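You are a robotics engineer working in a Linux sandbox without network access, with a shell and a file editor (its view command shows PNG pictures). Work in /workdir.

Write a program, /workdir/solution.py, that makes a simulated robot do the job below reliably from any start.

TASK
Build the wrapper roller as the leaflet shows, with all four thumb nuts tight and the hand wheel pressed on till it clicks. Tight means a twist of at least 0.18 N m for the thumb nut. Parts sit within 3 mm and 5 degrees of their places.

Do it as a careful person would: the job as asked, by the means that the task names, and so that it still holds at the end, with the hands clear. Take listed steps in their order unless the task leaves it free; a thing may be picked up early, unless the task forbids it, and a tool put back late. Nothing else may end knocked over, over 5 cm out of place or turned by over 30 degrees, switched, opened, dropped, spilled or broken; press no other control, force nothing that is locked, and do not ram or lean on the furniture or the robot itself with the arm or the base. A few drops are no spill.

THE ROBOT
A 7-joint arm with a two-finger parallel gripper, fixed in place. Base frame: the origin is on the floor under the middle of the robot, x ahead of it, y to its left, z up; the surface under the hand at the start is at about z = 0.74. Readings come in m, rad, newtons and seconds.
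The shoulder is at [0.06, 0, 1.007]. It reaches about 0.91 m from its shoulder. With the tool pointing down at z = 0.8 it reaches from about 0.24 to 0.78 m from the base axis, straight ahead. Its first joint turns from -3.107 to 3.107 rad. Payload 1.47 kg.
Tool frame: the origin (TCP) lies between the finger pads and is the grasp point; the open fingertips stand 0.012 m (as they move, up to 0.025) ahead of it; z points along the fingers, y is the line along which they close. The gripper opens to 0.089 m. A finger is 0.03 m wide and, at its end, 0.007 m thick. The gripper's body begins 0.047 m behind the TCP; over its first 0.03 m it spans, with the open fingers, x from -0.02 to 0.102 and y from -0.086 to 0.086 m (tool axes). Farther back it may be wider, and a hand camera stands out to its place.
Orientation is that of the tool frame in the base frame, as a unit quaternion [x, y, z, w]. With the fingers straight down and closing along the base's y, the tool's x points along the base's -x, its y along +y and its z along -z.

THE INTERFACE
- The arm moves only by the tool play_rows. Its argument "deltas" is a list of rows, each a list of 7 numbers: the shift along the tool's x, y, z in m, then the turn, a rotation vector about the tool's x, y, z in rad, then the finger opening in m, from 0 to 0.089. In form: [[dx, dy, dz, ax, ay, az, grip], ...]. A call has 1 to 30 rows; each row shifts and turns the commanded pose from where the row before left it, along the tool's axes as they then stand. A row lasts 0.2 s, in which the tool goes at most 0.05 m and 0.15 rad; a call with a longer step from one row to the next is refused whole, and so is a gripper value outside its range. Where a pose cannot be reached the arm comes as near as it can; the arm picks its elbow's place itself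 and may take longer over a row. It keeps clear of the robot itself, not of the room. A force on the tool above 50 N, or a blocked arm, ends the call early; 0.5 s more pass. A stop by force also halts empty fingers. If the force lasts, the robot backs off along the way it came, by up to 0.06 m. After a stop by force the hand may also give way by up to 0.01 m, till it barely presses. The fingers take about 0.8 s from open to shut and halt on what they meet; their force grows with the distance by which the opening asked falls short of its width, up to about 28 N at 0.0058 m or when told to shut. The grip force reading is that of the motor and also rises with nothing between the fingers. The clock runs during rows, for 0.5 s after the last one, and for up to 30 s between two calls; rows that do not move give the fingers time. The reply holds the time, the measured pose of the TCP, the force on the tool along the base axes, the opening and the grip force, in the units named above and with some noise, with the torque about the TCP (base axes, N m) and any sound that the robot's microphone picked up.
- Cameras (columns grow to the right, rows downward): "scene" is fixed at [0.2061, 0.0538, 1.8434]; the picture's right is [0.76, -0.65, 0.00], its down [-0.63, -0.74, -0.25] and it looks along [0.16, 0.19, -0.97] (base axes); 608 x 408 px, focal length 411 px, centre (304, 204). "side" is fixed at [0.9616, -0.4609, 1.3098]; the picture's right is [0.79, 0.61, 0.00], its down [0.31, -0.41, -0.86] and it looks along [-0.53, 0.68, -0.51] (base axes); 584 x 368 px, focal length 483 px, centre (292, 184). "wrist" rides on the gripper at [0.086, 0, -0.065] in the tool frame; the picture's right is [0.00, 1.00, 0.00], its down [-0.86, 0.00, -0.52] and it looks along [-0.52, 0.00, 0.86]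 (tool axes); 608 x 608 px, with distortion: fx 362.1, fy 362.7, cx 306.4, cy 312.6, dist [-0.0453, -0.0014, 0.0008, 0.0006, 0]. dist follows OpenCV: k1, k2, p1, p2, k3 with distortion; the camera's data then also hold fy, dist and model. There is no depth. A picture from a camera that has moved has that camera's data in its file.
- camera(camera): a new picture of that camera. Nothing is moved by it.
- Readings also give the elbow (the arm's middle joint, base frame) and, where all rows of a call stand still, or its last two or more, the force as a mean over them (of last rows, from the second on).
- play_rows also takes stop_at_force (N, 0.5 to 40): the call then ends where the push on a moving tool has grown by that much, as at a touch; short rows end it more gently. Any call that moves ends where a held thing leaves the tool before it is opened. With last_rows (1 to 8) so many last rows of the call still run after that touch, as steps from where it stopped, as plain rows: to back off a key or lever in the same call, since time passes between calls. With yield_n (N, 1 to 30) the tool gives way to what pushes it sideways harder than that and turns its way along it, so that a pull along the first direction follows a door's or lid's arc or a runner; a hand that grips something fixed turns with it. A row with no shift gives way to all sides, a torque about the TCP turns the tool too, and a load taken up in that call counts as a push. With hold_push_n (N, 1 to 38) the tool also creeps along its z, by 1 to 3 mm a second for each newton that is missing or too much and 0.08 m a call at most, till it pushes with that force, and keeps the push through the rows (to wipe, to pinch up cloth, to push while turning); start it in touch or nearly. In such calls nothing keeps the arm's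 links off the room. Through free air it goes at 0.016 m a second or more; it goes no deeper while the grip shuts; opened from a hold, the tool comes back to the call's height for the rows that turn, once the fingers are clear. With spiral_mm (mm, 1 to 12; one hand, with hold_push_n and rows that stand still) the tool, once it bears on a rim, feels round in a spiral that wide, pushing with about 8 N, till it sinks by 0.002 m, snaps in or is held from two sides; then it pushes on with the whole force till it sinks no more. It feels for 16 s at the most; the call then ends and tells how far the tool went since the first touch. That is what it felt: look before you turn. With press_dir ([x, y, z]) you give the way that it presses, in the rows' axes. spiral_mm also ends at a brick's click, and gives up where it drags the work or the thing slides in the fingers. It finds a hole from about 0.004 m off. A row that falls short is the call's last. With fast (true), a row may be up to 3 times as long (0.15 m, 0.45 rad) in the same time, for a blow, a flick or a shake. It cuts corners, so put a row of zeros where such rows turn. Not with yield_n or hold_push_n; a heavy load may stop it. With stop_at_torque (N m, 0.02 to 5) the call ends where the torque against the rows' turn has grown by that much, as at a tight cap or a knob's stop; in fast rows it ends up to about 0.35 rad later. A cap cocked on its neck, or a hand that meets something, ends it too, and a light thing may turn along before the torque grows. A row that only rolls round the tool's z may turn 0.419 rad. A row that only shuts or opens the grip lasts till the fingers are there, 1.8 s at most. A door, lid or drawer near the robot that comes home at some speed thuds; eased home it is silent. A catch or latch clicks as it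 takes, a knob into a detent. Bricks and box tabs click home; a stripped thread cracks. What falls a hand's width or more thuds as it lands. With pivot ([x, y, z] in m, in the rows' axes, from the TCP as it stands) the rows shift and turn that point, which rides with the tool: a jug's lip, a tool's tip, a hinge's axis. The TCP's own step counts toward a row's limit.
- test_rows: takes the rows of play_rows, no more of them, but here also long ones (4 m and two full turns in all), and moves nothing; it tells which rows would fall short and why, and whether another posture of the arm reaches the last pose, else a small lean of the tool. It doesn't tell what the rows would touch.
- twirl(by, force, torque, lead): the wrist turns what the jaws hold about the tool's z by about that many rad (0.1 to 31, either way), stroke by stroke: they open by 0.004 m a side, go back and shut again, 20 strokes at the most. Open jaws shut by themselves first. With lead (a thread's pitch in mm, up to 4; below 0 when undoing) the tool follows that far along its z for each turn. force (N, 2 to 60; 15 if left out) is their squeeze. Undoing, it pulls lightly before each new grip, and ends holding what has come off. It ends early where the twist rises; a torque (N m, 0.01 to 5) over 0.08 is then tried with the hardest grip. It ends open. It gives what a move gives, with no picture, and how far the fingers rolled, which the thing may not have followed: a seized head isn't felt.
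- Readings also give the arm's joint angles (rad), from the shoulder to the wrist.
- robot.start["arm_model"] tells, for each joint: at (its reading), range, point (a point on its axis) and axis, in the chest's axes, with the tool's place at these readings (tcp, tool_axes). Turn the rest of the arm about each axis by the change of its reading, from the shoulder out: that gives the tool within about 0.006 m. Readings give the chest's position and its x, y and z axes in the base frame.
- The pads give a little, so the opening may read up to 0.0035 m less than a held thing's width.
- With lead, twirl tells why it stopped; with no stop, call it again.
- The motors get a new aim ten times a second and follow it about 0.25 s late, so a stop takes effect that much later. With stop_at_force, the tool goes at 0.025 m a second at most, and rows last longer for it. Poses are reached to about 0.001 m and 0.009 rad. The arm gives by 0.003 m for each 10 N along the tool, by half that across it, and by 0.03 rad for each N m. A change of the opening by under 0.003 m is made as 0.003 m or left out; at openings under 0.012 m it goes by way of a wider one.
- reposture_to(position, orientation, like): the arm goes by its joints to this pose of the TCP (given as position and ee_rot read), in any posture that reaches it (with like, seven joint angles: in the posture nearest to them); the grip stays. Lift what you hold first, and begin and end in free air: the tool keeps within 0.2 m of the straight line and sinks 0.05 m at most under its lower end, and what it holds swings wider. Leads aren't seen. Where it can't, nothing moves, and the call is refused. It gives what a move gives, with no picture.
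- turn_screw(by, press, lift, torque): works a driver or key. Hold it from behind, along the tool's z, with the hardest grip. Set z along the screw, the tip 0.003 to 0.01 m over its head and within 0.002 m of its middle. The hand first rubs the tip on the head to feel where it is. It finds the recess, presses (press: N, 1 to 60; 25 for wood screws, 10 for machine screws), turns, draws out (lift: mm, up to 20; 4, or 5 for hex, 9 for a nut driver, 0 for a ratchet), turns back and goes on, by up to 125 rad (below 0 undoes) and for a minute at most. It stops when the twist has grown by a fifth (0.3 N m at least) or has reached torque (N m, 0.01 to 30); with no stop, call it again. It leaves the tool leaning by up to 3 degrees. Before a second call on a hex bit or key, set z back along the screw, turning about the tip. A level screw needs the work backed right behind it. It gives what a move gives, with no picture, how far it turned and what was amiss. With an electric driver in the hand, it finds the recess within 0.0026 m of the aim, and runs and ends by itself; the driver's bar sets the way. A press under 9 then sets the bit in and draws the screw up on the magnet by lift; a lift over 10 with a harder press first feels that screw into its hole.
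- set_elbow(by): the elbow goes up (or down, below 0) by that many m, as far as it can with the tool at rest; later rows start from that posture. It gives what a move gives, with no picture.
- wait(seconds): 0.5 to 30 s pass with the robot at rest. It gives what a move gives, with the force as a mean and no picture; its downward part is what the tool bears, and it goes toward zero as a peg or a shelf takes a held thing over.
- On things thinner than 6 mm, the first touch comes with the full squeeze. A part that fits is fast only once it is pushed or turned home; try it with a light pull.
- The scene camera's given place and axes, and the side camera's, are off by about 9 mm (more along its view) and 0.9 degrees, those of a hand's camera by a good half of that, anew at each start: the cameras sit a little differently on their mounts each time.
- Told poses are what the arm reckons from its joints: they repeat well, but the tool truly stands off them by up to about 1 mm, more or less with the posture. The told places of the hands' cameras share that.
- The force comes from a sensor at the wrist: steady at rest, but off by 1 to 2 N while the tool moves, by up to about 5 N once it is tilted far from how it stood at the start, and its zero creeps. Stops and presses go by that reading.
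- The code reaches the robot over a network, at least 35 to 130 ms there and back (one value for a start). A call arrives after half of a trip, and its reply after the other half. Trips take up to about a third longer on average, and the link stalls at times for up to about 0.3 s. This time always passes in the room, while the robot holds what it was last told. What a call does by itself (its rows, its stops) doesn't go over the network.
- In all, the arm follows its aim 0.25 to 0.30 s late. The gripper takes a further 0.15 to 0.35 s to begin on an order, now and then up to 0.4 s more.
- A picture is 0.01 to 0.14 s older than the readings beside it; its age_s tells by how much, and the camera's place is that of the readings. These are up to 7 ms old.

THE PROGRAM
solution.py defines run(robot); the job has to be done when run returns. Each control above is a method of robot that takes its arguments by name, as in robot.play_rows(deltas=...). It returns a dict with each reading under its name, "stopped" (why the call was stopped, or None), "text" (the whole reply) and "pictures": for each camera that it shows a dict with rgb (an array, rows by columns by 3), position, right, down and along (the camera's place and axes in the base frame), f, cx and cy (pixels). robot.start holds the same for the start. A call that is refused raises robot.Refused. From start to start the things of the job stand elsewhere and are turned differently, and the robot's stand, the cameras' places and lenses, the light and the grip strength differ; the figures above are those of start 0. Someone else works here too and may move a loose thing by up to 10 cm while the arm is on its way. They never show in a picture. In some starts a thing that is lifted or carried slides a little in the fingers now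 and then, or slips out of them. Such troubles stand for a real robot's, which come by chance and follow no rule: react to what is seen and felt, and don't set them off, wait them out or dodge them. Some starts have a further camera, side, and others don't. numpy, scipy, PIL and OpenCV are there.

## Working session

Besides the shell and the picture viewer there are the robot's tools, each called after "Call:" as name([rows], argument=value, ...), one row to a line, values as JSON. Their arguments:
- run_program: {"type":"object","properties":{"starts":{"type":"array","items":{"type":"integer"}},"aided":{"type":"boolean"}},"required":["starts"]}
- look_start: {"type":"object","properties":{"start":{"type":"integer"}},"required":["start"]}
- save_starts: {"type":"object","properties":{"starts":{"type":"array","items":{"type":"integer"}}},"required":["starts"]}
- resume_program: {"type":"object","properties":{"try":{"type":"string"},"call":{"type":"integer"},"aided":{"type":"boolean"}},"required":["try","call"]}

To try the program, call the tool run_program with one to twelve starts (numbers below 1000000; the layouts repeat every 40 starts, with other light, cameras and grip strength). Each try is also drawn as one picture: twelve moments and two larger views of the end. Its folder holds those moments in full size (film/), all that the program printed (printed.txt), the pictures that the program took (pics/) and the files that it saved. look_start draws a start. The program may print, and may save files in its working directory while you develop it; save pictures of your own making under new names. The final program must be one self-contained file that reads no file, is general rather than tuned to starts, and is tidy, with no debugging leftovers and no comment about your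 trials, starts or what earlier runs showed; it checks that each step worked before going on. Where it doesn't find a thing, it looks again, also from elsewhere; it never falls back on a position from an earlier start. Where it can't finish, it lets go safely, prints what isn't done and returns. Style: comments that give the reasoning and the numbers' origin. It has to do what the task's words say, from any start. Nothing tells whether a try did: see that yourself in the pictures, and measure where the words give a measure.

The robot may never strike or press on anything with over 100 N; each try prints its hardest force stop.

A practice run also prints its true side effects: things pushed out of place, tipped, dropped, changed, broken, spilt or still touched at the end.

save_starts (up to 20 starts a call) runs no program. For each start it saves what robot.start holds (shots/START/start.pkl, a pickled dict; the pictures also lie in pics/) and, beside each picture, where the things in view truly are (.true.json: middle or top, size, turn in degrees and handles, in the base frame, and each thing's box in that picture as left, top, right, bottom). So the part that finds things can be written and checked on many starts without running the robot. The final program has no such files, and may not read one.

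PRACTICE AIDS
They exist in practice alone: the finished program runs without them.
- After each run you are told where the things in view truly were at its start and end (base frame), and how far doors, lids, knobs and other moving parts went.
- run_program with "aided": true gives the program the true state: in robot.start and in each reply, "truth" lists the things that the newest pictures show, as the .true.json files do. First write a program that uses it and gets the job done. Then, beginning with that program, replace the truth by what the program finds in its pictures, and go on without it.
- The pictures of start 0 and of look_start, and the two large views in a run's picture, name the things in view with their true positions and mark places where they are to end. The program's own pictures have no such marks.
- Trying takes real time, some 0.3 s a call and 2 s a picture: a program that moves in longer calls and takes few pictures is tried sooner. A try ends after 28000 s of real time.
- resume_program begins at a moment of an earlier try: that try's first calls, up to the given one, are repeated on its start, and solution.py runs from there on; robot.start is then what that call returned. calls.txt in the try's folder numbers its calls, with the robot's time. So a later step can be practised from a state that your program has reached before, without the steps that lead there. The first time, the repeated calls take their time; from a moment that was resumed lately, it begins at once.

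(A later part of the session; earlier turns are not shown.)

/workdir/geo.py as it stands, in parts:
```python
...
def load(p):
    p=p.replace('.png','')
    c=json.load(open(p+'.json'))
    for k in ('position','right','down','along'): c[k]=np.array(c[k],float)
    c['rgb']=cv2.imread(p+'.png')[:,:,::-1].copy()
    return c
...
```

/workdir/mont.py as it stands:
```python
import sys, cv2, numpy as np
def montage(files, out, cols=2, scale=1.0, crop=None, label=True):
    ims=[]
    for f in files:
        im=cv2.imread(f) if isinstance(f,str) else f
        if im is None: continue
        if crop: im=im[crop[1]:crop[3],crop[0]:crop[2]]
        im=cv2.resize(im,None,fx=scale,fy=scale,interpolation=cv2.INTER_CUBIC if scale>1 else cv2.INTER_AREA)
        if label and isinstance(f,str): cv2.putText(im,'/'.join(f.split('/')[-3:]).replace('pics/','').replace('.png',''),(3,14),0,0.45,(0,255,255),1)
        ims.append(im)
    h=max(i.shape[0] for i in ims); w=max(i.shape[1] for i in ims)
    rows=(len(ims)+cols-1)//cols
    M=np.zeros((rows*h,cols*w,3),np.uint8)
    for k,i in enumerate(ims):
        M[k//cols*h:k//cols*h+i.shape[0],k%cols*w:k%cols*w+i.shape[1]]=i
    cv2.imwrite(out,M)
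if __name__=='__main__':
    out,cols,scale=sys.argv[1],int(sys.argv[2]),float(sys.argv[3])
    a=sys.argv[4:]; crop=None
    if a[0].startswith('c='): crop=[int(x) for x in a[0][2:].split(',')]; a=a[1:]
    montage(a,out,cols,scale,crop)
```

View /workdir/v/a.png

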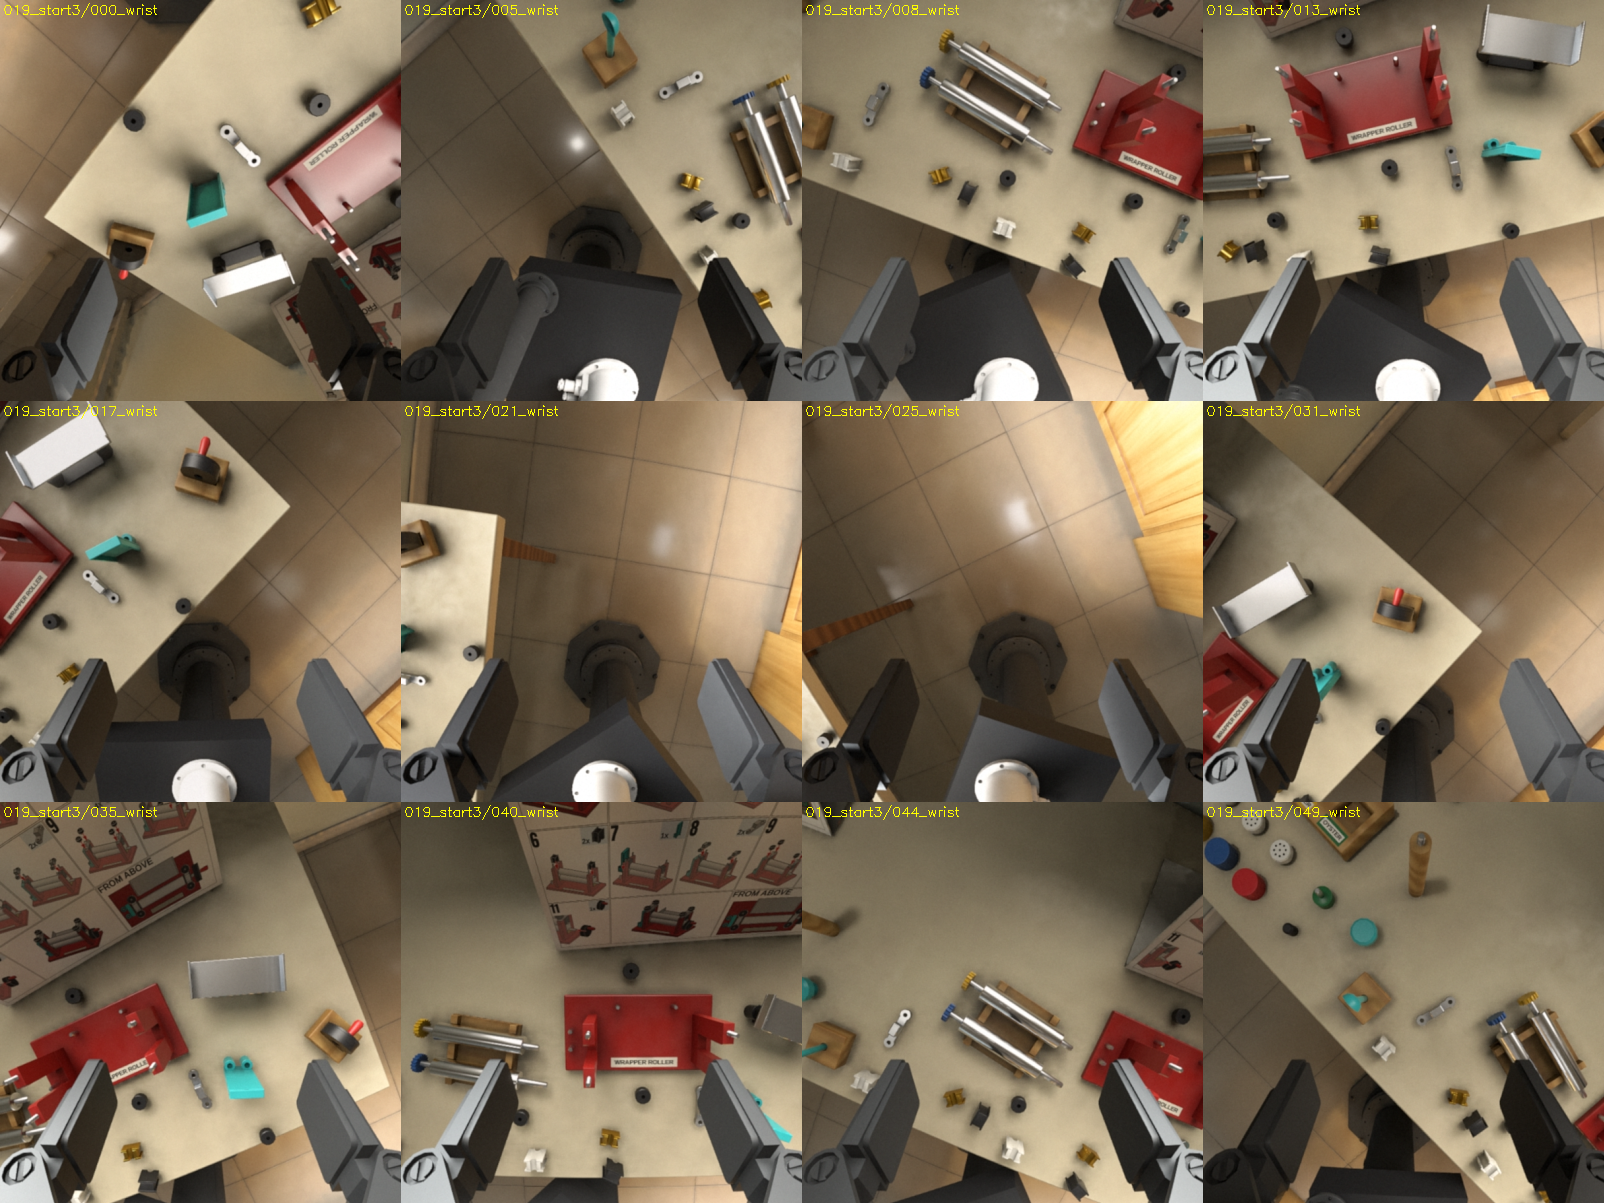

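Call:
run_program(starts=[10,11,12,13,14,15,16,17,18,19], aided=true)

```text
start 10: the program ran to its end; ended at 155 s after 116 calls; force stops 0; side effects: none; picture: runs/020_start10/film.png
truly, at the start (base frame, m): red roller frame middle [0.62, 0.294, 0.809], turned 134.0 degrees; brass bearing middle [0.183, 0.488, 0.749], turned -120.0 degrees; brass bearing middle [0.264, 0.483, 0.749], turned -82.0 degrees; white bearing middle [0.39, 0.325, 0.755], turned -119.0 degrees; white bearing middle [0.519, 0.417, 0.755], turned -68.0 degrees; black bearing middle [0.472, 0.135, 0.754], turned -90.0 degrees; black bearing middle [0.329, 0.444, 0.754], turned -20.0 degrees; drive roller middle [0.385, 0.494, 0.761], turned -43.0 degrees; upper roller middle [0.417, 0.546, 0.761], turned -43.0 degrees; steel yoke middle [0.575, 0.141, 0.75], turned -37.0 degrees; steel yoke middle [0.348, 0.364, 0.75], turned -40.0 degrees; feed table middle [0.849, 0.098, 0.777], turned -167.0 degrees; teal gear guard middle [0.648, 0.073, 0.79], turned -157.0 degrees; thumb nut middle [0.776, 0.167, 0.749], turned -10.0 degrees; thumb nut middle [0.679, 0.122, 0.749], turned 107.0 degrees; thumb nut middle [0.564, 0.025, 0.749], turned 177.0 degrees
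truly, at the end (base frame, m): red roller frame middle [0.62, 0.294, 0.809], turned 134.0 degrees; brass bearing middle [0.183, 0.488, 0.749], turned -120.0 degrees; brass bearing middle [0.264, 0.483, 0.749], turned -82.0 degrees; white bearing middle [0.39, 0.325, 0.755], turned -119.0 degrees; white bearing middle [0.519, 0.417, 0.755], turned -68.0 degrees; black bearing middle [0.472, 0.135, 0.754], turned -90.0 degrees; black bearing middle [0.329, 0.444, 0.754], turned -20.0 degrees; drive roller middle [0.385, 0.494, 0.761], turned -43.0 degrees; upper roller middle [0.417, 0.546, 0.761], turned -43.0 degrees; steel yoke middle [0.575, 0.141, 0.75], turned -37.0 degrees; steel yoke middle [0.348, 0.364, 0.75], turned -40.0 degrees; feed table middle [0.849, 0.098, 0.777], turned -167.0 degrees; teal gear guard middle [0.648, 0.073, 0.79], turned -157.0 degrees; thumb nut middle [0.776, 0.167, 0.749], turned -10.0 degrees; thumb nut middle [0.679, 0.122, 0.749], turned 107.0 degrees; thumb nut middle [0.564, 0.025, 0.749], turned 177.0 degrees
16

start 11: the program ran to its end; ended at 152 s after 116 calls; force stops 0; side effects: none; picture: runs/020_start11/film.png
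truly, at the start (base frame, m): red roller frame middle [0.508, 0.367, 0.809], turned -45.0 degrees; brass bearing middle [0.294, 0.396, 0.749], turned 172.0 degrees; brass bearing middle [0.254, 0.326, 0.749], turned 150.0 degrees; white bearing middle [0.203, 0.367, 0.755], turned -165.0 degrees; white bearing middle [0.362, 0.352, 0.755], turned -73.0 degrees; black bearing middle [0.537, 0.135, 0.754], turned -70.0 degrees; black bearing middle [0.102, 0.47, 0.754], turned -79.0 degrees; drive roller middle [0.319, 0.582, 0.761], turned -41.0 degrees; upper roller middle [0.35, 0.635, 0.761], turned -41.0 degrees; steel yoke middle [0.203, 0.528, 0.75], turned 108.0 degrees; steel yoke middle [0.309, 0.213, 0.75], turned 30.0 degrees; feed table middle [0.777, 0.158, 0.777], turned -139.0 degrees; teal gear guard middle [0.492, 0.207, 0.79], turned 135.0 degrees; thumb nut middle [0.431, 0.18, 0.749], turned 60.0 degrees; thumb nut middle [0.617, 0.244, 0.749], turned 175.0 degrees; thumb nut middle [0.419, 0.288, 0.749], turned 2.0 degrees
truly, at the end (base frame, m): red roller frame middle [0.508, 0.367, 0.809], turned -45.0 degrees; brass bearing middle [0.294, 0.396, 0.749], turned 172.0 degrees; brass bearing middle [0.254, 0.326, 0.749], turned 150.0 degrees; white bearing middle [0.203, 0.367, 0.755], turned -165.0 degrees; white bearing middle [0.362, 0.352, 0.755], turned -73.0 degrees; black bearing middle [0.537, 0.135, 0.754], turned -70.0 degrees; black bearing middle [0.102, 0.47, 0.754], turned -79.0 degrees; drive roller middle [0.319, 0.582, 0.761], turned -41.0 degrees; upper roller middle [0.35, 0.635, 0.761], turned -41.0 degrees; steel yoke middle [0.203, 0.528, 0.75], turned 108.0 degrees; steel yoke middle [0.309, 0.213, 0.75], turned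 30.0 degrees; feed table middle [0.777, 0.158, 0.777], turned -139.0 degrees; teal gear guard middle [0.492, 0.207, 0.79], turned 135.0 degrees; thumb nut middle [0.431, 0.18, 0.749], turned 60.0 degrees; thumb nut middle [0.617, 0.244, 0.749], turned 175.0 degrees; thumb nut middle [0.419, 0.288, 0.749], turned 2.0 degrees
refused reposture
16

start 12: the program ran to its end; ended at 146 s after 117 calls; force stops 0; side effects: none; picture: runs/020_start12/film.png
truly, at the start (base frame, m): red roller frame middle [0.492, 0.361, 0.809], turned 106.0 degrees; brass bearing middle [0.3, 0.441, 0.749], turned -152.0 degrees; brass bearing middle [0.169, 0.577, 0.749], turned 67.0 degrees; white bearing middle [0.249, 0.366, 0.755], turned 135.0 degrees; white bearing middle [0.151, 0.383, 0.755], turned -133.0 degrees; black bearing middle [0.396, 0.679, 0.754], turned -54.0 degrees; black bearing middle [0.041, 0.529, 0.754], turned 97.0 degrees; drive roller middle [0.247, 0.619, 0.761], turned -52.0 degrees; upper roller middle [0.288, 0.664, 0.761], turned -52.0 degrees; steel yoke middle [0.127, 0.476, 0.75], turned 108.0 degrees; steel yoke middle [0.245, 0.301, 0.75], turned -126.0 degrees; feed table middle [0.705, 0.23, 0.777], turned 25.0 degrees; teal gear guard middle [0.421, 0.17, 0.79], turned 35.0 degrees; thumb nut middle [0.307, 0.313, 0.749], turned 83.0 degrees; thumb nut middle [0.246, 0.486, 0.749], turned 145.0 degrees; thumb nut middle [0.198, 0.414, 0.749], turned -18.0 degrees
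truly, at the end (base frame, m): red roller frame middle [0.492, 0.361, 0.809], turned 106.0 degrees; brass bearing middle [0.3, 0.441, 0.749], turned -152.0 degrees; brass bearing middle [0.169, 0.577, 0.749], turned 67.0 degrees; white bearing middle [0.249, 0.366, 0.755], turned 135.0 degrees; white bearing middle [0.151, 0.383, 0.755], turned -133.0 degrees; black bearing middle [0.396, 0.679, 0.754], turned -54.0 degrees; black bearing middle [0.041, 0.529, 0.754], turned 97.0 degrees; drive roller middle [0.247, 0.619, 0.761], turned -52.0 degrees; upper roller middle [0.288, 0.664, 0.761], turned -52.0 degrees; steel yoke middle [0.127, 0.476, 0.75], turned 108.0 degrees; steel yoke middle [0.245, 0.301, 0.75], turned -126.0 degrees; feed table middle [0.705, 0.23, 0.777], turned 25.0 degrees; teal gear guard middle [0.421, 0.17, 0.79], turned 35.0 degrees; thumb nut middle [0.307, 0.313, 0.749], turned 83.0 degrees; thumb nut middle [0.246, 0.486, 0.749], turned 145.0 degrees; thumb nut middle [0.198, 0.414, 0.749], turned -18.0 degrees
16

start 13: the program ran to its end; ended at 147 s after 114 calls; force stops 0; side effects: none; picture: runs/020_start13/film.png
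truly, at the start (base frame, m): red roller frame middle [0.623, 0.273, 0.809], turned -46.0 degrees; brass bearing middle [0.303, 0.475, 0.749], turned 159.0 degrees; brass bearing middle [0.39, 0.363, 0.749], turned 151.0 degrees; white bearing middle [0.221, 0.327, 0.755], turned 57.0 degrees; white bearing middle [0.475, 0.198, 0.755], turned 101.0 degrees; black bearing middle [0.33, 0.316, 0.754], turned -99.0 degrees; black bearing middle [0.204, 0.414, 0.754], turned 171.0 degrees; drive roller middle [0.417, 0.489, 0.761], turned -40.0 degrees; upper roller middle [0.448, 0.542, 0.761], turned -40.0 degrees; steel yoke middle [0.629, 0.11, 0.75], turned -117.0 degrees; steel yoke middle [0.538, 0.091, 0.75], turned -5.0 degrees; feed table middle [0.766, 0.022, 0.777], turned -68.0 degrees; teal gear guard middle [0.803, 0.152, 0.79], turned 104.0 degrees; thumb nut middle [0.716, -0.084, 0.749], turned 1.0 degrees; thumb nut middle [0.489, 0.267, 0.749], turned 40.0 degrees; thumb nut middle [0.693, 0.121, 0.749], turned 67.0 degrees
truly, at the end (base frame, m): red roller frame middle [0.623, 0.273, 0.809], turned -46.0 degrees; brass bearing middle [0.303, 0.475, 0.749], turned 159.0 degrees; brass bearing middle [0.39, 0.363, 0.749], turned 151.0 degrees; white bearing middle [0.221, 0.327, 0.755], turned 57.0 degrees; white bearing middle [0.475, 0.198, 0.755], turned 101.0 degrees; black bearing middle [0.33, 0.316, 0.754], turned -99.0 degrees; black bearing middle [0.204, 0.414, 0.754], turned 171.0 degrees; drive roller middle [0.417, 0.489, 0.761], turned -40.0 degrees; upper roller middle [0.448, 0.542, 0.761], turned -40.0 degrees; steel yoke middle [0.629, 0.11, 0.75], turned -117.0 degrees; steel yoke middle [0.538, 0.091, 0.75], turned -5.0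 degrees; feed table middle [0.766, 0.022, 0.777], turned -68.0 degrees; teal gear guard middle [0.803, 0.152, 0.79], turned 104.0 degrees; thumb nut middle [0.716, -0.084, 0.749], turned 1.0 degrees; thumb nut middle [0.489, 0.267, 0.749], turned 40.0 degrees; thumb nut middle [0.693, 0.121, 0.749], turned 67.0 degrees
16

start 14: the program ran to its end; ended at 140 s after 115 calls; force stops 0; side effects: none; picture: runs/020_start14/film.png
truly, at the start (base frame, m): red roller frame middle [0.552, 0.316, 0.809], turned -45.0 degrees; brass bearing middle [0.24, 0.331, 0.749], turned -132.0 degrees; brass bearing middle [0.065, 0.504, 0.749], turned -64.0 degrees; white bearing middle [0.104, 0.444, 0.755], turned -119.0 degrees; white bearing middle [0.108, 0.372, 0.755], turned 116.0 degrees; black bearing middle [0.217, 0.284, 0.754], turned -64.0 degrees; black bearing middle [0.17, 0.393, 0.754], turned -49.0 degrees; drive roller middle [0.301, 0.517, 0.761], turned -45.0 degrees; upper roller middle [0.336, 0.567, 0.761], turned -45.0 degrees; steel yoke middle [0.352, 0.264, 0.75], turned -120.0 degrees; steel yoke middle [0.584, 0.12, 0.75], turned 2.0 degrees; feed table middle [0.769, 0.137, 0.777], turned 167.0 degrees; teal gear guard middle [0.446, 0.094, 0.79], turned -51.0 degrees; thumb nut middle [0.491, 0.232, 0.749], turned 107.0 degrees; thumb nut middle [0.433, 0.277, 0.749], turned -46.0 degrees; thumb nut middle [0.364, 0.355, 0.749], turned 135.0 degrees
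truly, at the end (base frame, m): red roller frame middle [0.552, 0.316, 0.809], turned -45.0 degrees; brass bearing middle [0.24, 0.331, 0.749], turned -132.0 degrees; brass bearing middle [0.065, 0.504, 0.749], turned -64.0 degrees; white bearing middle [0.104, 0.444, 0.755], turned -119.0 degrees; white bearing middle [0.108, 0.372, 0.755], turned 116.0 degrees; black bearing middle [0.217, 0.284, 0.754], turned -64.0 degrees; black bearing middle [0.17, 0.393, 0.754], turned -49.0 degrees; drive roller middle [0.301, 0.517, 0.761], turned -45.0 degrees; upper roller middle [0.336, 0.567, 0.761], turned -45.0 degrees; steel yoke middle [0.352, 0.264, 0.75], turned -120.0 degrees; steel yoke middle [0.584, 0.12, 0.75], turned 2.0 degrees; feed table middle [0.769, 0.137, 0.777], turned 167.0 degrees; teal gear guard middle [0.446, 0.094, 0.79], turned -51.0 degrees; thumb nut middle [0.491, 0.232, 0.749], turned 107.0 degrees; thumb nut middle [0.433, 0.277, 0.749], turned -46.0 degrees; thumb nut middle [0.364, 0.355, 0.749], turned 135.0 degrees
refused reposture
16

start 15: the program ran to its end; ended at 156 s after 117 calls; force stops 0; side effects: none; picture: runs/020_start15/film.png
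truly, at the start (base frame, m): red roller frame middle [0.579, 0.296, 0.809], turned -45.0 degrees; brass bearing middle [0.272, 0.28, 0.749], turned -47.0 degrees; brass bearing middle [0.213, 0.449, 0.749], turned -174.0 degrees; white bearing middle [0.461, 0.19, 0.755], turned -7.0 degrees; white bearing middle [0.272, 0.354, 0.755], turned 89.0 degrees; black bearing middle [0.233, 0.317, 0.754], turned 1.0 degrees; black bearing middle [0.449, 0.088, 0.754], turned 50.0 degrees; drive roller middle [0.359, 0.492, 0.761], turned -46.0 degrees; upper roller middle [0.394, 0.542, 0.761], turned -46.0 degrees; steel yoke middle [0.583, 0.446, 0.75], turned 32.0 degrees; steel yoke middle [0.352, 0.304, 0.75], turned 18.0 degrees; feed table middle [0.765, 0.169, 0.777], turned -7.0 degrees; teal gear guard middle [0.833, 0.06, 0.79], turned -80.0 degrees; thumb nut middle [0.379, 0.381, 0.749], turned 164.0 degrees; thumb nut middle [0.597, 0.027, 0.749], turned 106.0 degrees; thumb nut middle [0.666, 0.356, 0.749], turned 54.0 degrees
truly, at the end (base frame, m): red roller frame middle [0.579, 0.296, 0.809], turned -45.0 degrees; brass bearing middle [0.272, 0.28, 0.749], turned -47.0 degrees; brass bearing middle [0.213, 0.449, 0.749], turned -174.0 degrees; white bearing middle [0.461, 0.19, 0.755], turned -7.0 degrees; white bearing middle [0.272, 0.354, 0.755], turned 89.0 degrees; black bearing middle [0.233, 0.317, 0.754], turned 1.0 degrees; black bearing middle [0.449, 0.088, 0.754], turned 50.0 degrees; drive roller middle [0.359, 0.492, 0.761], turned -46.0 degrees; upper roller middle [0.394, 0.542, 0.761], turned -46.0 degrees; steel yoke middle [0.583, 0.446, 0.75], turned 32.0 degrees; steel yoke middle [0.352, 0.304, 0.75], turned 18.0 degrees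; feed table middle [0.765, 0.169, 0.777], turned -7.0 degrees; teal gear guard middle [0.833, 0.06, 0.79], turned -80.0 degrees; thumb nut middle [0.379, 0.381, 0.749], turned 164.0 degrees; thumb nut middle [0.597, 0.027, 0.749], turned 106.0 degrees; thumb nut middle [0.666, 0.356, 0.749], turned 54.0 degrees
16

start 16: the program ran to its end; ended at 145 s after 111 calls; force stops 0; side effects: none; picture: runs/020_start16/film.png
truly, at the start (base frame, m): red roller frame middle [0.531, -0.155, 0.809], turned -94.0 degrees; brass bearing middle [0.322, -0.048, 0.749], turned -151.0 degrees; brass bearing middle [0.402, 0.095, 0.749], turned -171.0 degrees; white bearing middle [0.395, 0.165, 0.755], turned -106.0 degrees; white bearing middle [0.388, 0.0, 0.755], turned -175.0 degrees; black bearing middle [0.328, -0.295, 0.754], turned -8.0 degrees; black bearing middle [0.726, 0.081, 0.754], turned 6.0 degrees; drive roller middle [0.488, 0.132, 0.761], turned -90.0 degrees; upper roller middle [0.548, 0.144, 0.761], turned -90.0 degrees; steel yoke middle [0.371, -0.121, 0.75], turned -1.0 degrees; steel yoke middle [0.327, 0.039, 0.75], turned 1.0 degrees; feed table middle [0.552, -0.432, 0.777], turned 115.0 degrees; teal gear guard middle [0.358, -0.382, 0.79], turned 8.0 degrees; thumb nut middle [0.304, -0.442, 0.749], turned 43.0 degrees; thumb nut middle [0.375, -0.211, 0.749], turned -17.0 degrees; thumb nut middle [0.449, -0.338, 0.749], turned -91.0 degrees
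truly, at the end (base frame, m): red roller frame middle [0.531, -0.155, 0.809], turned -94.0 degrees; brass bearing middle [0.322, -0.048, 0.749], turned -151.0 degrees; brass bearing middle [0.402, 0.095, 0.749], turned -171.0 degrees; white bearing middle [0.395, 0.165, 0.755], turned -106.0 degrees; white bearing middle [0.388, 0.0, 0.755], turned -175.0 degrees; black bearing middle [0.328, -0.295, 0.754], turned -8.0 degrees; black bearing middle [0.726, 0.081, 0.754], turned 6.0 degrees; drive roller middle [0.488, 0.132, 0.761], turned -90.0 degrees; upper roller middle [0.548, 0.144, 0.761], turned -90.0 degrees; steel yoke middle [0.371, -0.121, 0.75], turned -1.0 degrees; steel yoke middle [0.327, 0.039, 0.75], turned 1.0 degrees; feed table middle [0.552, -0.432, 0.777], turned 115.0 degrees; teal gear guard middle [0.358, -0.382, 0.79], turned 8.0 degrees; thumb nut middle [0.304, -0.442, 0.749], turned 43.0 degrees; thumb nut middle [0.375, -0.211, 0.749], turned -17.0 degrees; thumb nut middle [0.449, -0.338, 0.749], turned -91.0 degrees
16

start 17: the program ran to its end; ended at 151 s after 112 calls; force stops 0; side effects: none; picture: runs/020_start17/film.png
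truly, at the start (base frame, m): red roller frame middle [0.662, 0.334, 0.809], turned -43.0 degrees; brass bearing middle [0.241, 0.51, 0.749], turned -18.0 degrees; brass bearing middle [0.225, 0.439, 0.749], turned -158.0 degrees; white bearing middle [0.364, 0.439, 0.755], turned -43.0 degrees; white bearing middle [0.427, 0.392, 0.755], turned -134.0 degrees; black bearing middle [0.325, 0.339, 0.754], turned -158.0 degrees; black bearing middle [0.489, 0.316, 0.754], turned 46.0 degrees; drive roller middle [0.427, 0.554, 0.761], turned -52.0 degrees; upper roller middle [0.468, 0.599, 0.761], turned -52.0 degrees; steel yoke middle [0.273, 0.391, 0.75], turned -26.0 degrees; steel yoke middle [0.617, 0.028, 0.75], turned -109.0 degrees; feed table middle [0.87, 0.121, 0.777], turned -119.0 degrees; teal gear guard middle [0.585, 0.197, 0.79], turned -95.0 degrees; thumb nut middle [0.752, 0.153, 0.749], turned 65.0 degrees; thumb nut middle [0.521, 0.12, 0.749], turned -11.0 degrees; thumb nut middle [0.476, 0.241, 0.749], turned -167.0 degrees
truly, at the end (base frame, m): red roller frame middle [0.662, 0.334, 0.809], turned -43.0 degrees; brass bearing middle [0.241, 0.51, 0.749], turned -18.0 degrees; brass bearing middle [0.225, 0.439, 0.749], turned -158.0 degrees; white bearing middle [0.364, 0.439, 0.755], turned -43.0 degrees; white bearing middle [0.427, 0.392, 0.755], turned -134.0 degrees; black bearing middle [0.325, 0.339, 0.754], turned -158.0 degrees; black bearing middle [0.489, 0.316, 0.754], turned 46.0 degrees; drive roller middle [0.427, 0.554, 0.761], turned -52.0 degrees; upper roller middle [0.468, 0.599, 0.761], turned -52.0 degrees; steel yoke middle [0.273, 0.391, 0.75], turned -26.0 degrees; steel yoke middle [0.617, 0.028, 0.75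], turned -109.0 degrees; feed table middle [0.87, 0.121, 0.777], turned -119.0 degrees; teal gear guard middle [0.585, 0.197, 0.79], turned -95.0 degrees; thumb nut middle [0.752, 0.153, 0.749], turned 65.0 degrees; thumb nut middle [0.521, 0.12, 0.749], turned -11.0 degrees; thumb nut middle [0.476, 0.241, 0.749], turned -167.0 degrees
16

start 18: the program ran to its end; ended at 160 s after 120 calls; force stops 0; side effects: none; picture: runs/020_start18/film.png
truly, at the start (base frame, m): red roller frame middle [0.541, 0.381, 0.809], turned 110.0 degrees; brass bearing middle [0.175, 0.649, 0.749], turned -173.0 degrees; brass bearing middle [0.263, 0.381, 0.749], turned -22.0 degrees; white bearing middle [0.177, 0.502, 0.755], turned 50.0 degrees; white bearing middle [0.334, 0.524, 0.755], turned 142.0 degrees; black bearing middle [0.304, 0.306, 0.754], turned 64.0 degrees; black bearing middle [0.395, 0.218, 0.754], turned 150.0 degrees; drive roller middle [0.345, 0.631, 0.761], turned -37.0 degrees; upper roller middle [0.372, 0.685, 0.761], turned -37.0 degrees; steel yoke middle [0.24, 0.569, 0.75], turned -22.0 degrees; steel yoke middle [0.133, 0.569, 0.75], turned -132.0 degrees; feed table middle [0.73, 0.088, 0.777], turned 138.0 degrees; teal gear guard middle [0.402, 0.303, 0.79], turned -144.0 degrees; thumb nut middle [0.297, 0.445, 0.749], turned 123.0 degrees; thumb nut middle [0.598, 0.023, 0.749], turned 98.0 degrees; thumb nut middle [0.549, 0.061, 0.749], turned 179.0 degrees
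truly, at the end (base frame, m): red roller frame middle [0.541, 0.381, 0.809], turned 110.0 degrees; brass bearing middle [0.175, 0.649, 0.749], turned -173.0 degrees; brass bearing middle [0.263, 0.381, 0.749], turned -22.0 degrees; white bearing middle [0.177, 0.502, 0.755], turned 50.0 degrees; white bearing middle [0.334, 0.524, 0.755], turned 142.0 degrees; black bearing middle [0.304, 0.306, 0.754], turned 64.0 degrees; black bearing middle [0.395, 0.218, 0.754], turned 150.0 degrees; drive roller middle [0.345, 0.631, 0.761], turned -37.0 degrees; upper roller middle [0.372, 0.685, 0.761], turned -37.0 degrees; steel yoke middle [0.24, 0.569, 0.75], turned -22.0 degrees; steel yoke middle [0.133, 0.569, 0.75], turned -132.0 degrees; feed table middle [0.73, 0.088, 0.777], turned 138.0 degrees; teal gear guard middle [0.402, 0.303, 0.79], turned -144.0 degrees; thumb nut middle [0.297, 0.445, 0.749], turned 123.0 degrees; thumb nut middle [0.598, 0.023, 0.749], turned 98.0 degrees; thumb nut middle [0.549, 0.061, 0.749], turned 179.0 degrees
16

start 19: the program ran to its end; ended at 144 s after 113 calls; force stops 0; side effects: none; picture: runs/020_start19/film.png
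truly, at the start (base frame, m): red roller frame middle [0.465, 0.317, 0.809], turned -55.0 degrees; brass bearing middle [0.231, 0.347, 0.749], turned 80.0 degrees; brass bearing middle [0.04, 0.615, 0.749], turned -68.0 degrees; white bearing middle [0.08, 0.491, 0.755], turned 65.0 degrees; white bearing middle [0.147, 0.415, 0.755], turned -138.0 degrees; black bearing middle [0.327, 0.292, 0.754], turned -148.0 degrees; black bearing middle [0.346, 0.669, 0.754], turned 95.0 degrees; drive roller middle [0.264, 0.496, 0.761], turned -49.0 degrees; upper roller middle [0.302, 0.543, 0.761], turned -49.0 degrees; steel yoke middle [0.433, 0.115, 0.75], turned -46.0 degrees; steel yoke middle [0.291, 0.189, 0.75], turned 5.0 degrees; feed table middle [0.77, 0.25, 0.777], turned -153.0 degrees; teal gear guard middle [0.589, 0.17, 0.79], turned 25.0 degrees; thumb nut middle [0.518, 0.439, 0.749], turned 60.0 degrees; thumb nut middle [0.35, 0.224, 0.749], turned -16.0 degrees; thumb nut middle [0.553, 0.004, 0.749], turned 114.0 degrees
truly, at the end (base frame, m): red roller frame middle [0.465, 0.317, 0.809], turned -55.0 degrees; brass bearing middle [0.231, 0.347, 0.749], turned 80.0 degrees; brass bearing middle [0.04, 0.615, 0.749], turned -68.0 degrees; white bearing middle [0.08, 0.491, 0.755], turned 65.0 degrees; white bearing middle [0.147, 0.415, 0.755], turned -138.0 degrees; black bearing middle [0.327, 0.292, 0.754], turned -148.0 degrees; black bearing middle [0.346, 0.669, 0.754], turned 95.0 degrees; drive roller middle [0.264, 0.496, 0.761], turned -49.0 degrees; upper roller middle [0.302, 0.543, 0.761], turned -49.0 degrees; steel yoke middle [0.433, 0.115, 0.75], turned -46.0 degrees; steel yoke middle [0.291, 0.189, 0.75], turned 5.0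 degrees; feed table middle [0.77, 0.25, 0.777], turned -153.0 degrees; teal gear guard middle [0.589, 0.17, 0.79], turned 25.0 degrees; thumb nut middle [0.518, 0.439, 0.749], turned 60.0 degrees; thumb nut middle [0.35, 0.224, 0.749], turned -16.0 degrees; thumb nut middle [0.553, 0.004, 0.749], turned 114.0 degrees
16
```

```bash
cd /workdir && cat > ds.py <<'EOF'
import json, glob
def folder(s): return 'runs/%s_start%d'%('019' if s<10 else '020',s)
def shots(s):
    d=json.load(open(folder(s)+'/data.json')); f=sorted(glob.glob(folder(s)+'/pics/*_wrist.png'))[1:]
    assert len(f)==len(d['log'])
    return d['known'],list(zip(f,d['log']))
EOF
python3 -c "
from ds import *
from mont import montage
montage([shots(s)[1][8][0] for s in range(20)],'v/a.png',5,0.6,crop=(0,0,608,500))"
```

```text
(no output)
```

View /workdir/v/a.png

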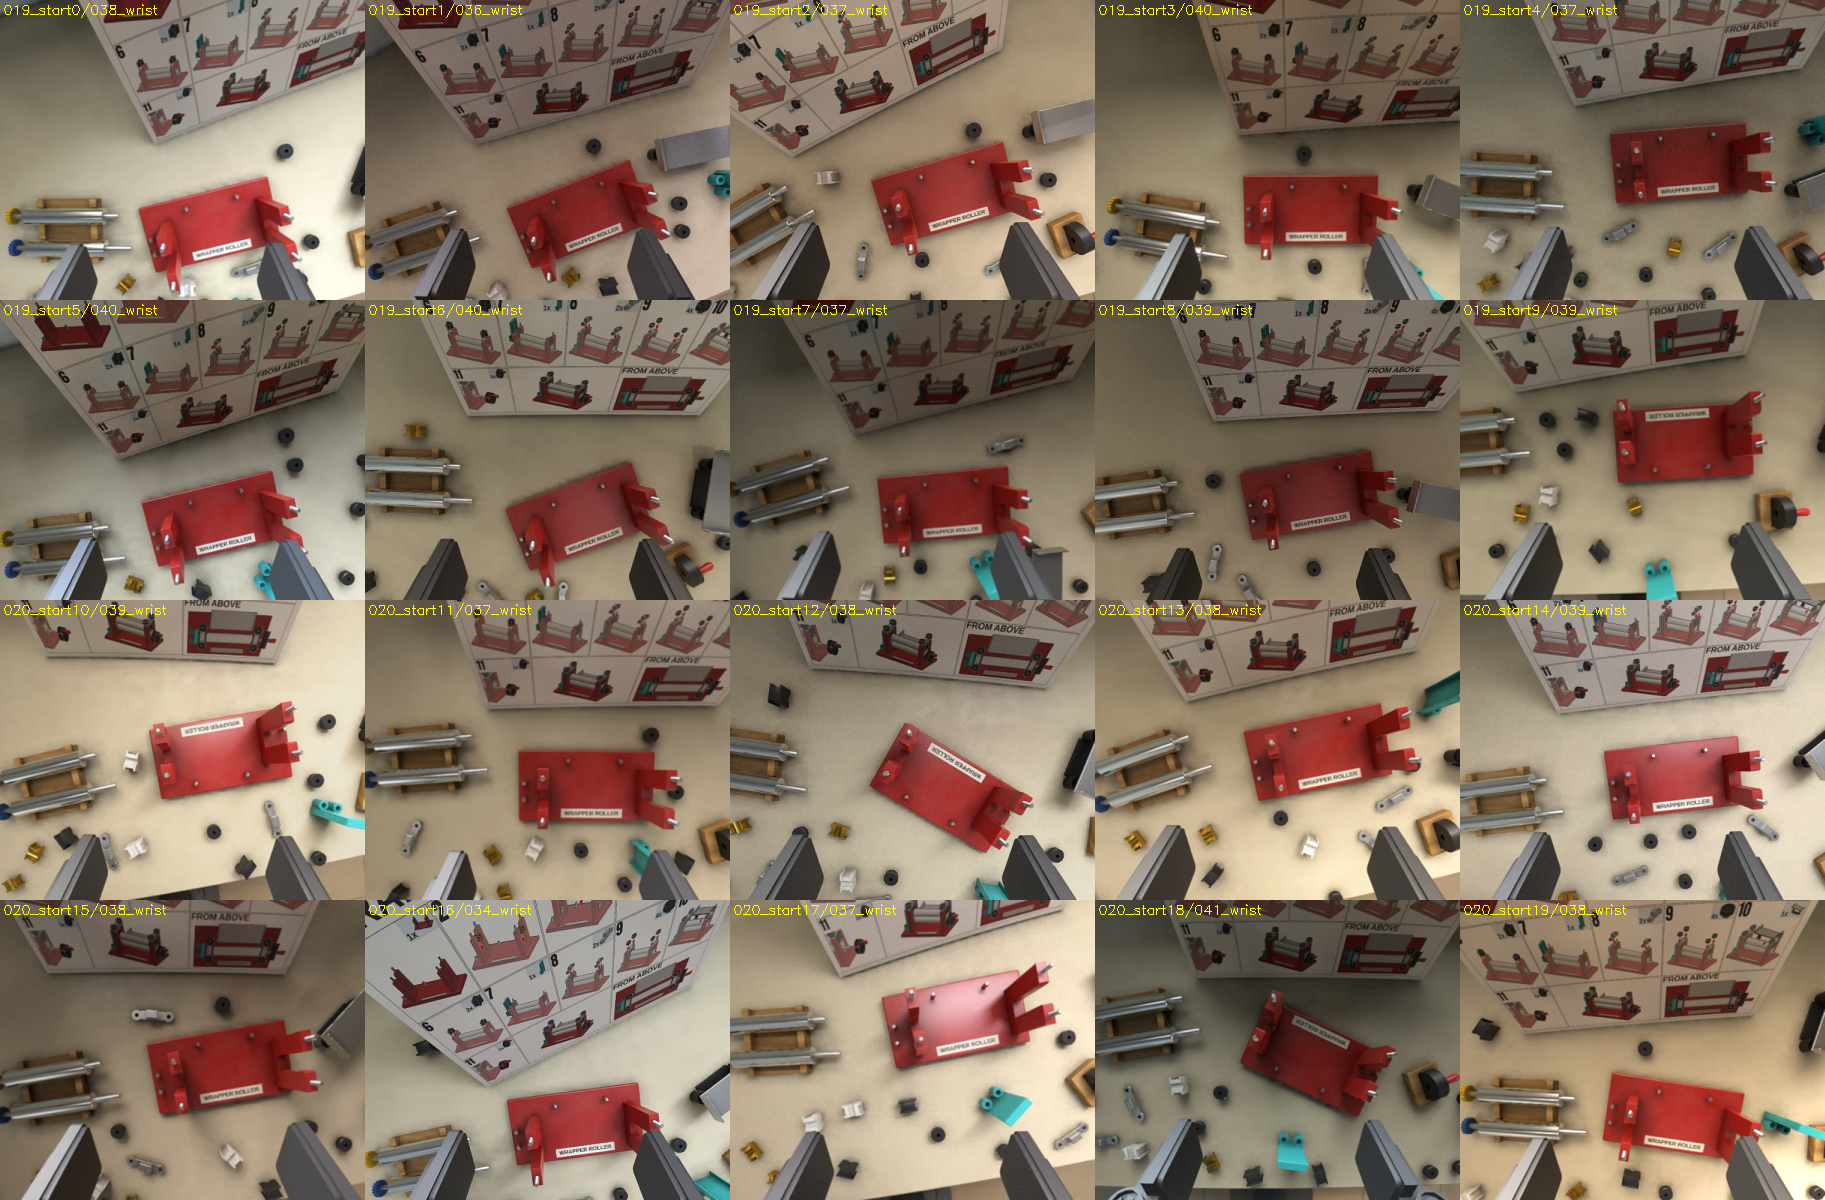

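```bash
cd /workdir && python3 -c "
from ds import *
from mont import montage
f=[]
for s,tag in ((3,'drive roller'),(5,'upper roller'),(13,'upper roller'),(16,'black bearing'),(12,'black bearing'),(17,'feed table')):
    c=[p for p,l in shots(s)[1] if l['tag']==tag]; f.append(c[-1] if s==16 else c[0])
montage(f,'v/a.png',3,0.9)"; ls shots | head -30; python3 -c "
import json,glob
for s in (0,3,16):
    for f in glob.glob('shots/%d/pics/*scene*.true.json'%s)[:1]:
        d=json.load(open(f)); t=d if isinstance(d,list) else d.get('things',d)
        print(s,[x['name'] for x in t] if isinstance(t,list) else t)
"
```

```text
0
1
10
11
12
13
14
15
16
17
18
19
2
3
4
5
6
7
8
9
0 ['red roller frame', 'brass bearing', 'brass bearing', 'white bearing', 'white bearing', 'black bearing', 'black bearing', 'drive roller', 'upper roller', 'steel yoke', 'steel yoke', 'feed table', 'teal gear guard', 'thumb nut', 'thumb nut', 'thumb nut']
3 ['red roller frame', 'brass bearing', 'brass bearing', 'white bearing', 'white bearing', 'black bearing', 'black bearing', 'drive roller', 'upper roller', 'steel yoke', 'steel yoke', 'feed table', 'teal gear guard', 'thumb nut', 'thumb nut', 'thumb nut']
16 ['red roller frame', 'brass bearing', 'brass bearing', 'white bearing', 'white bearing', 'black bearing', 'black bearing', 'drive roller', 'upper roller', 'steel yoke', 'steel yoke', 'feed table', 'teal gear guard', 'thumb nut', 'thumb nut', 'thumb nut']
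```

View /workdir/v/a.png

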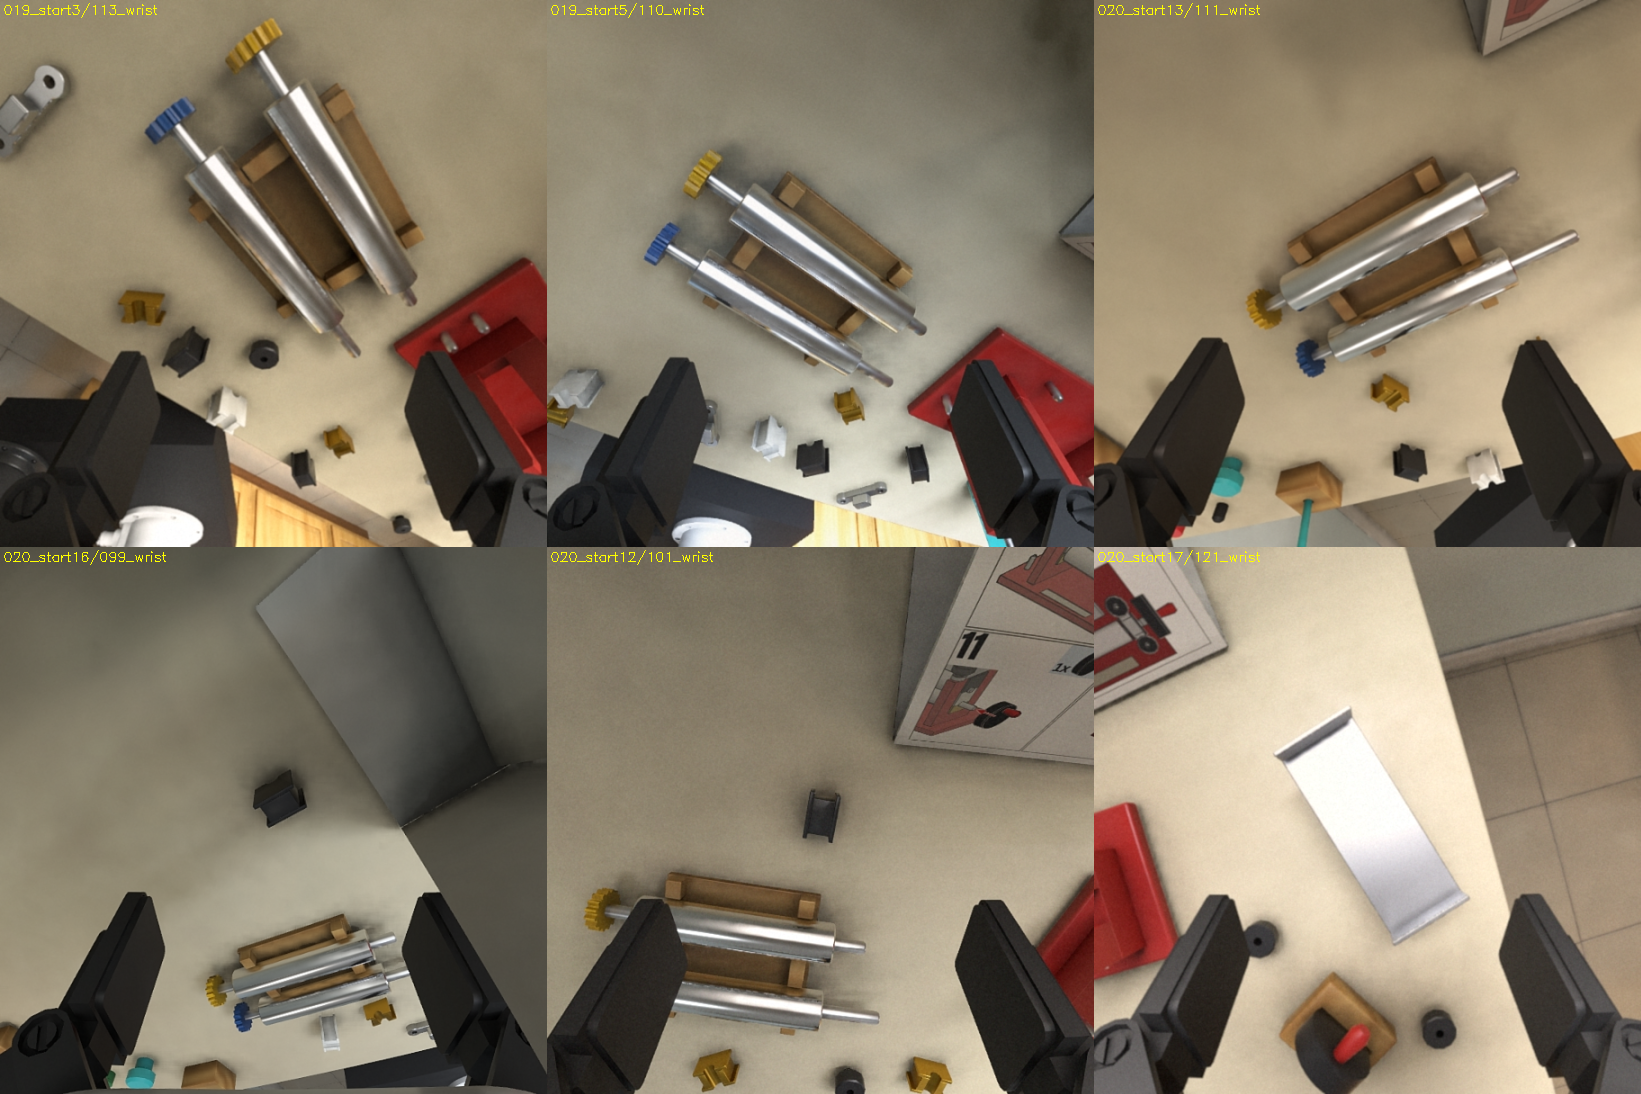

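```bash
cd /workdir && python3 -c "
from ds import *
from mont import montage
montage([folder(3)+'/pics/000_side.png',folder(3)+'/pics/000_scene.png',shots(3)[1][7][0],shots(3)[1][8][0],shots(16)[1][8][0],shots(16)[1][7][0]],'v/a.png',3,1.0)"
```

```text
(no output)
```

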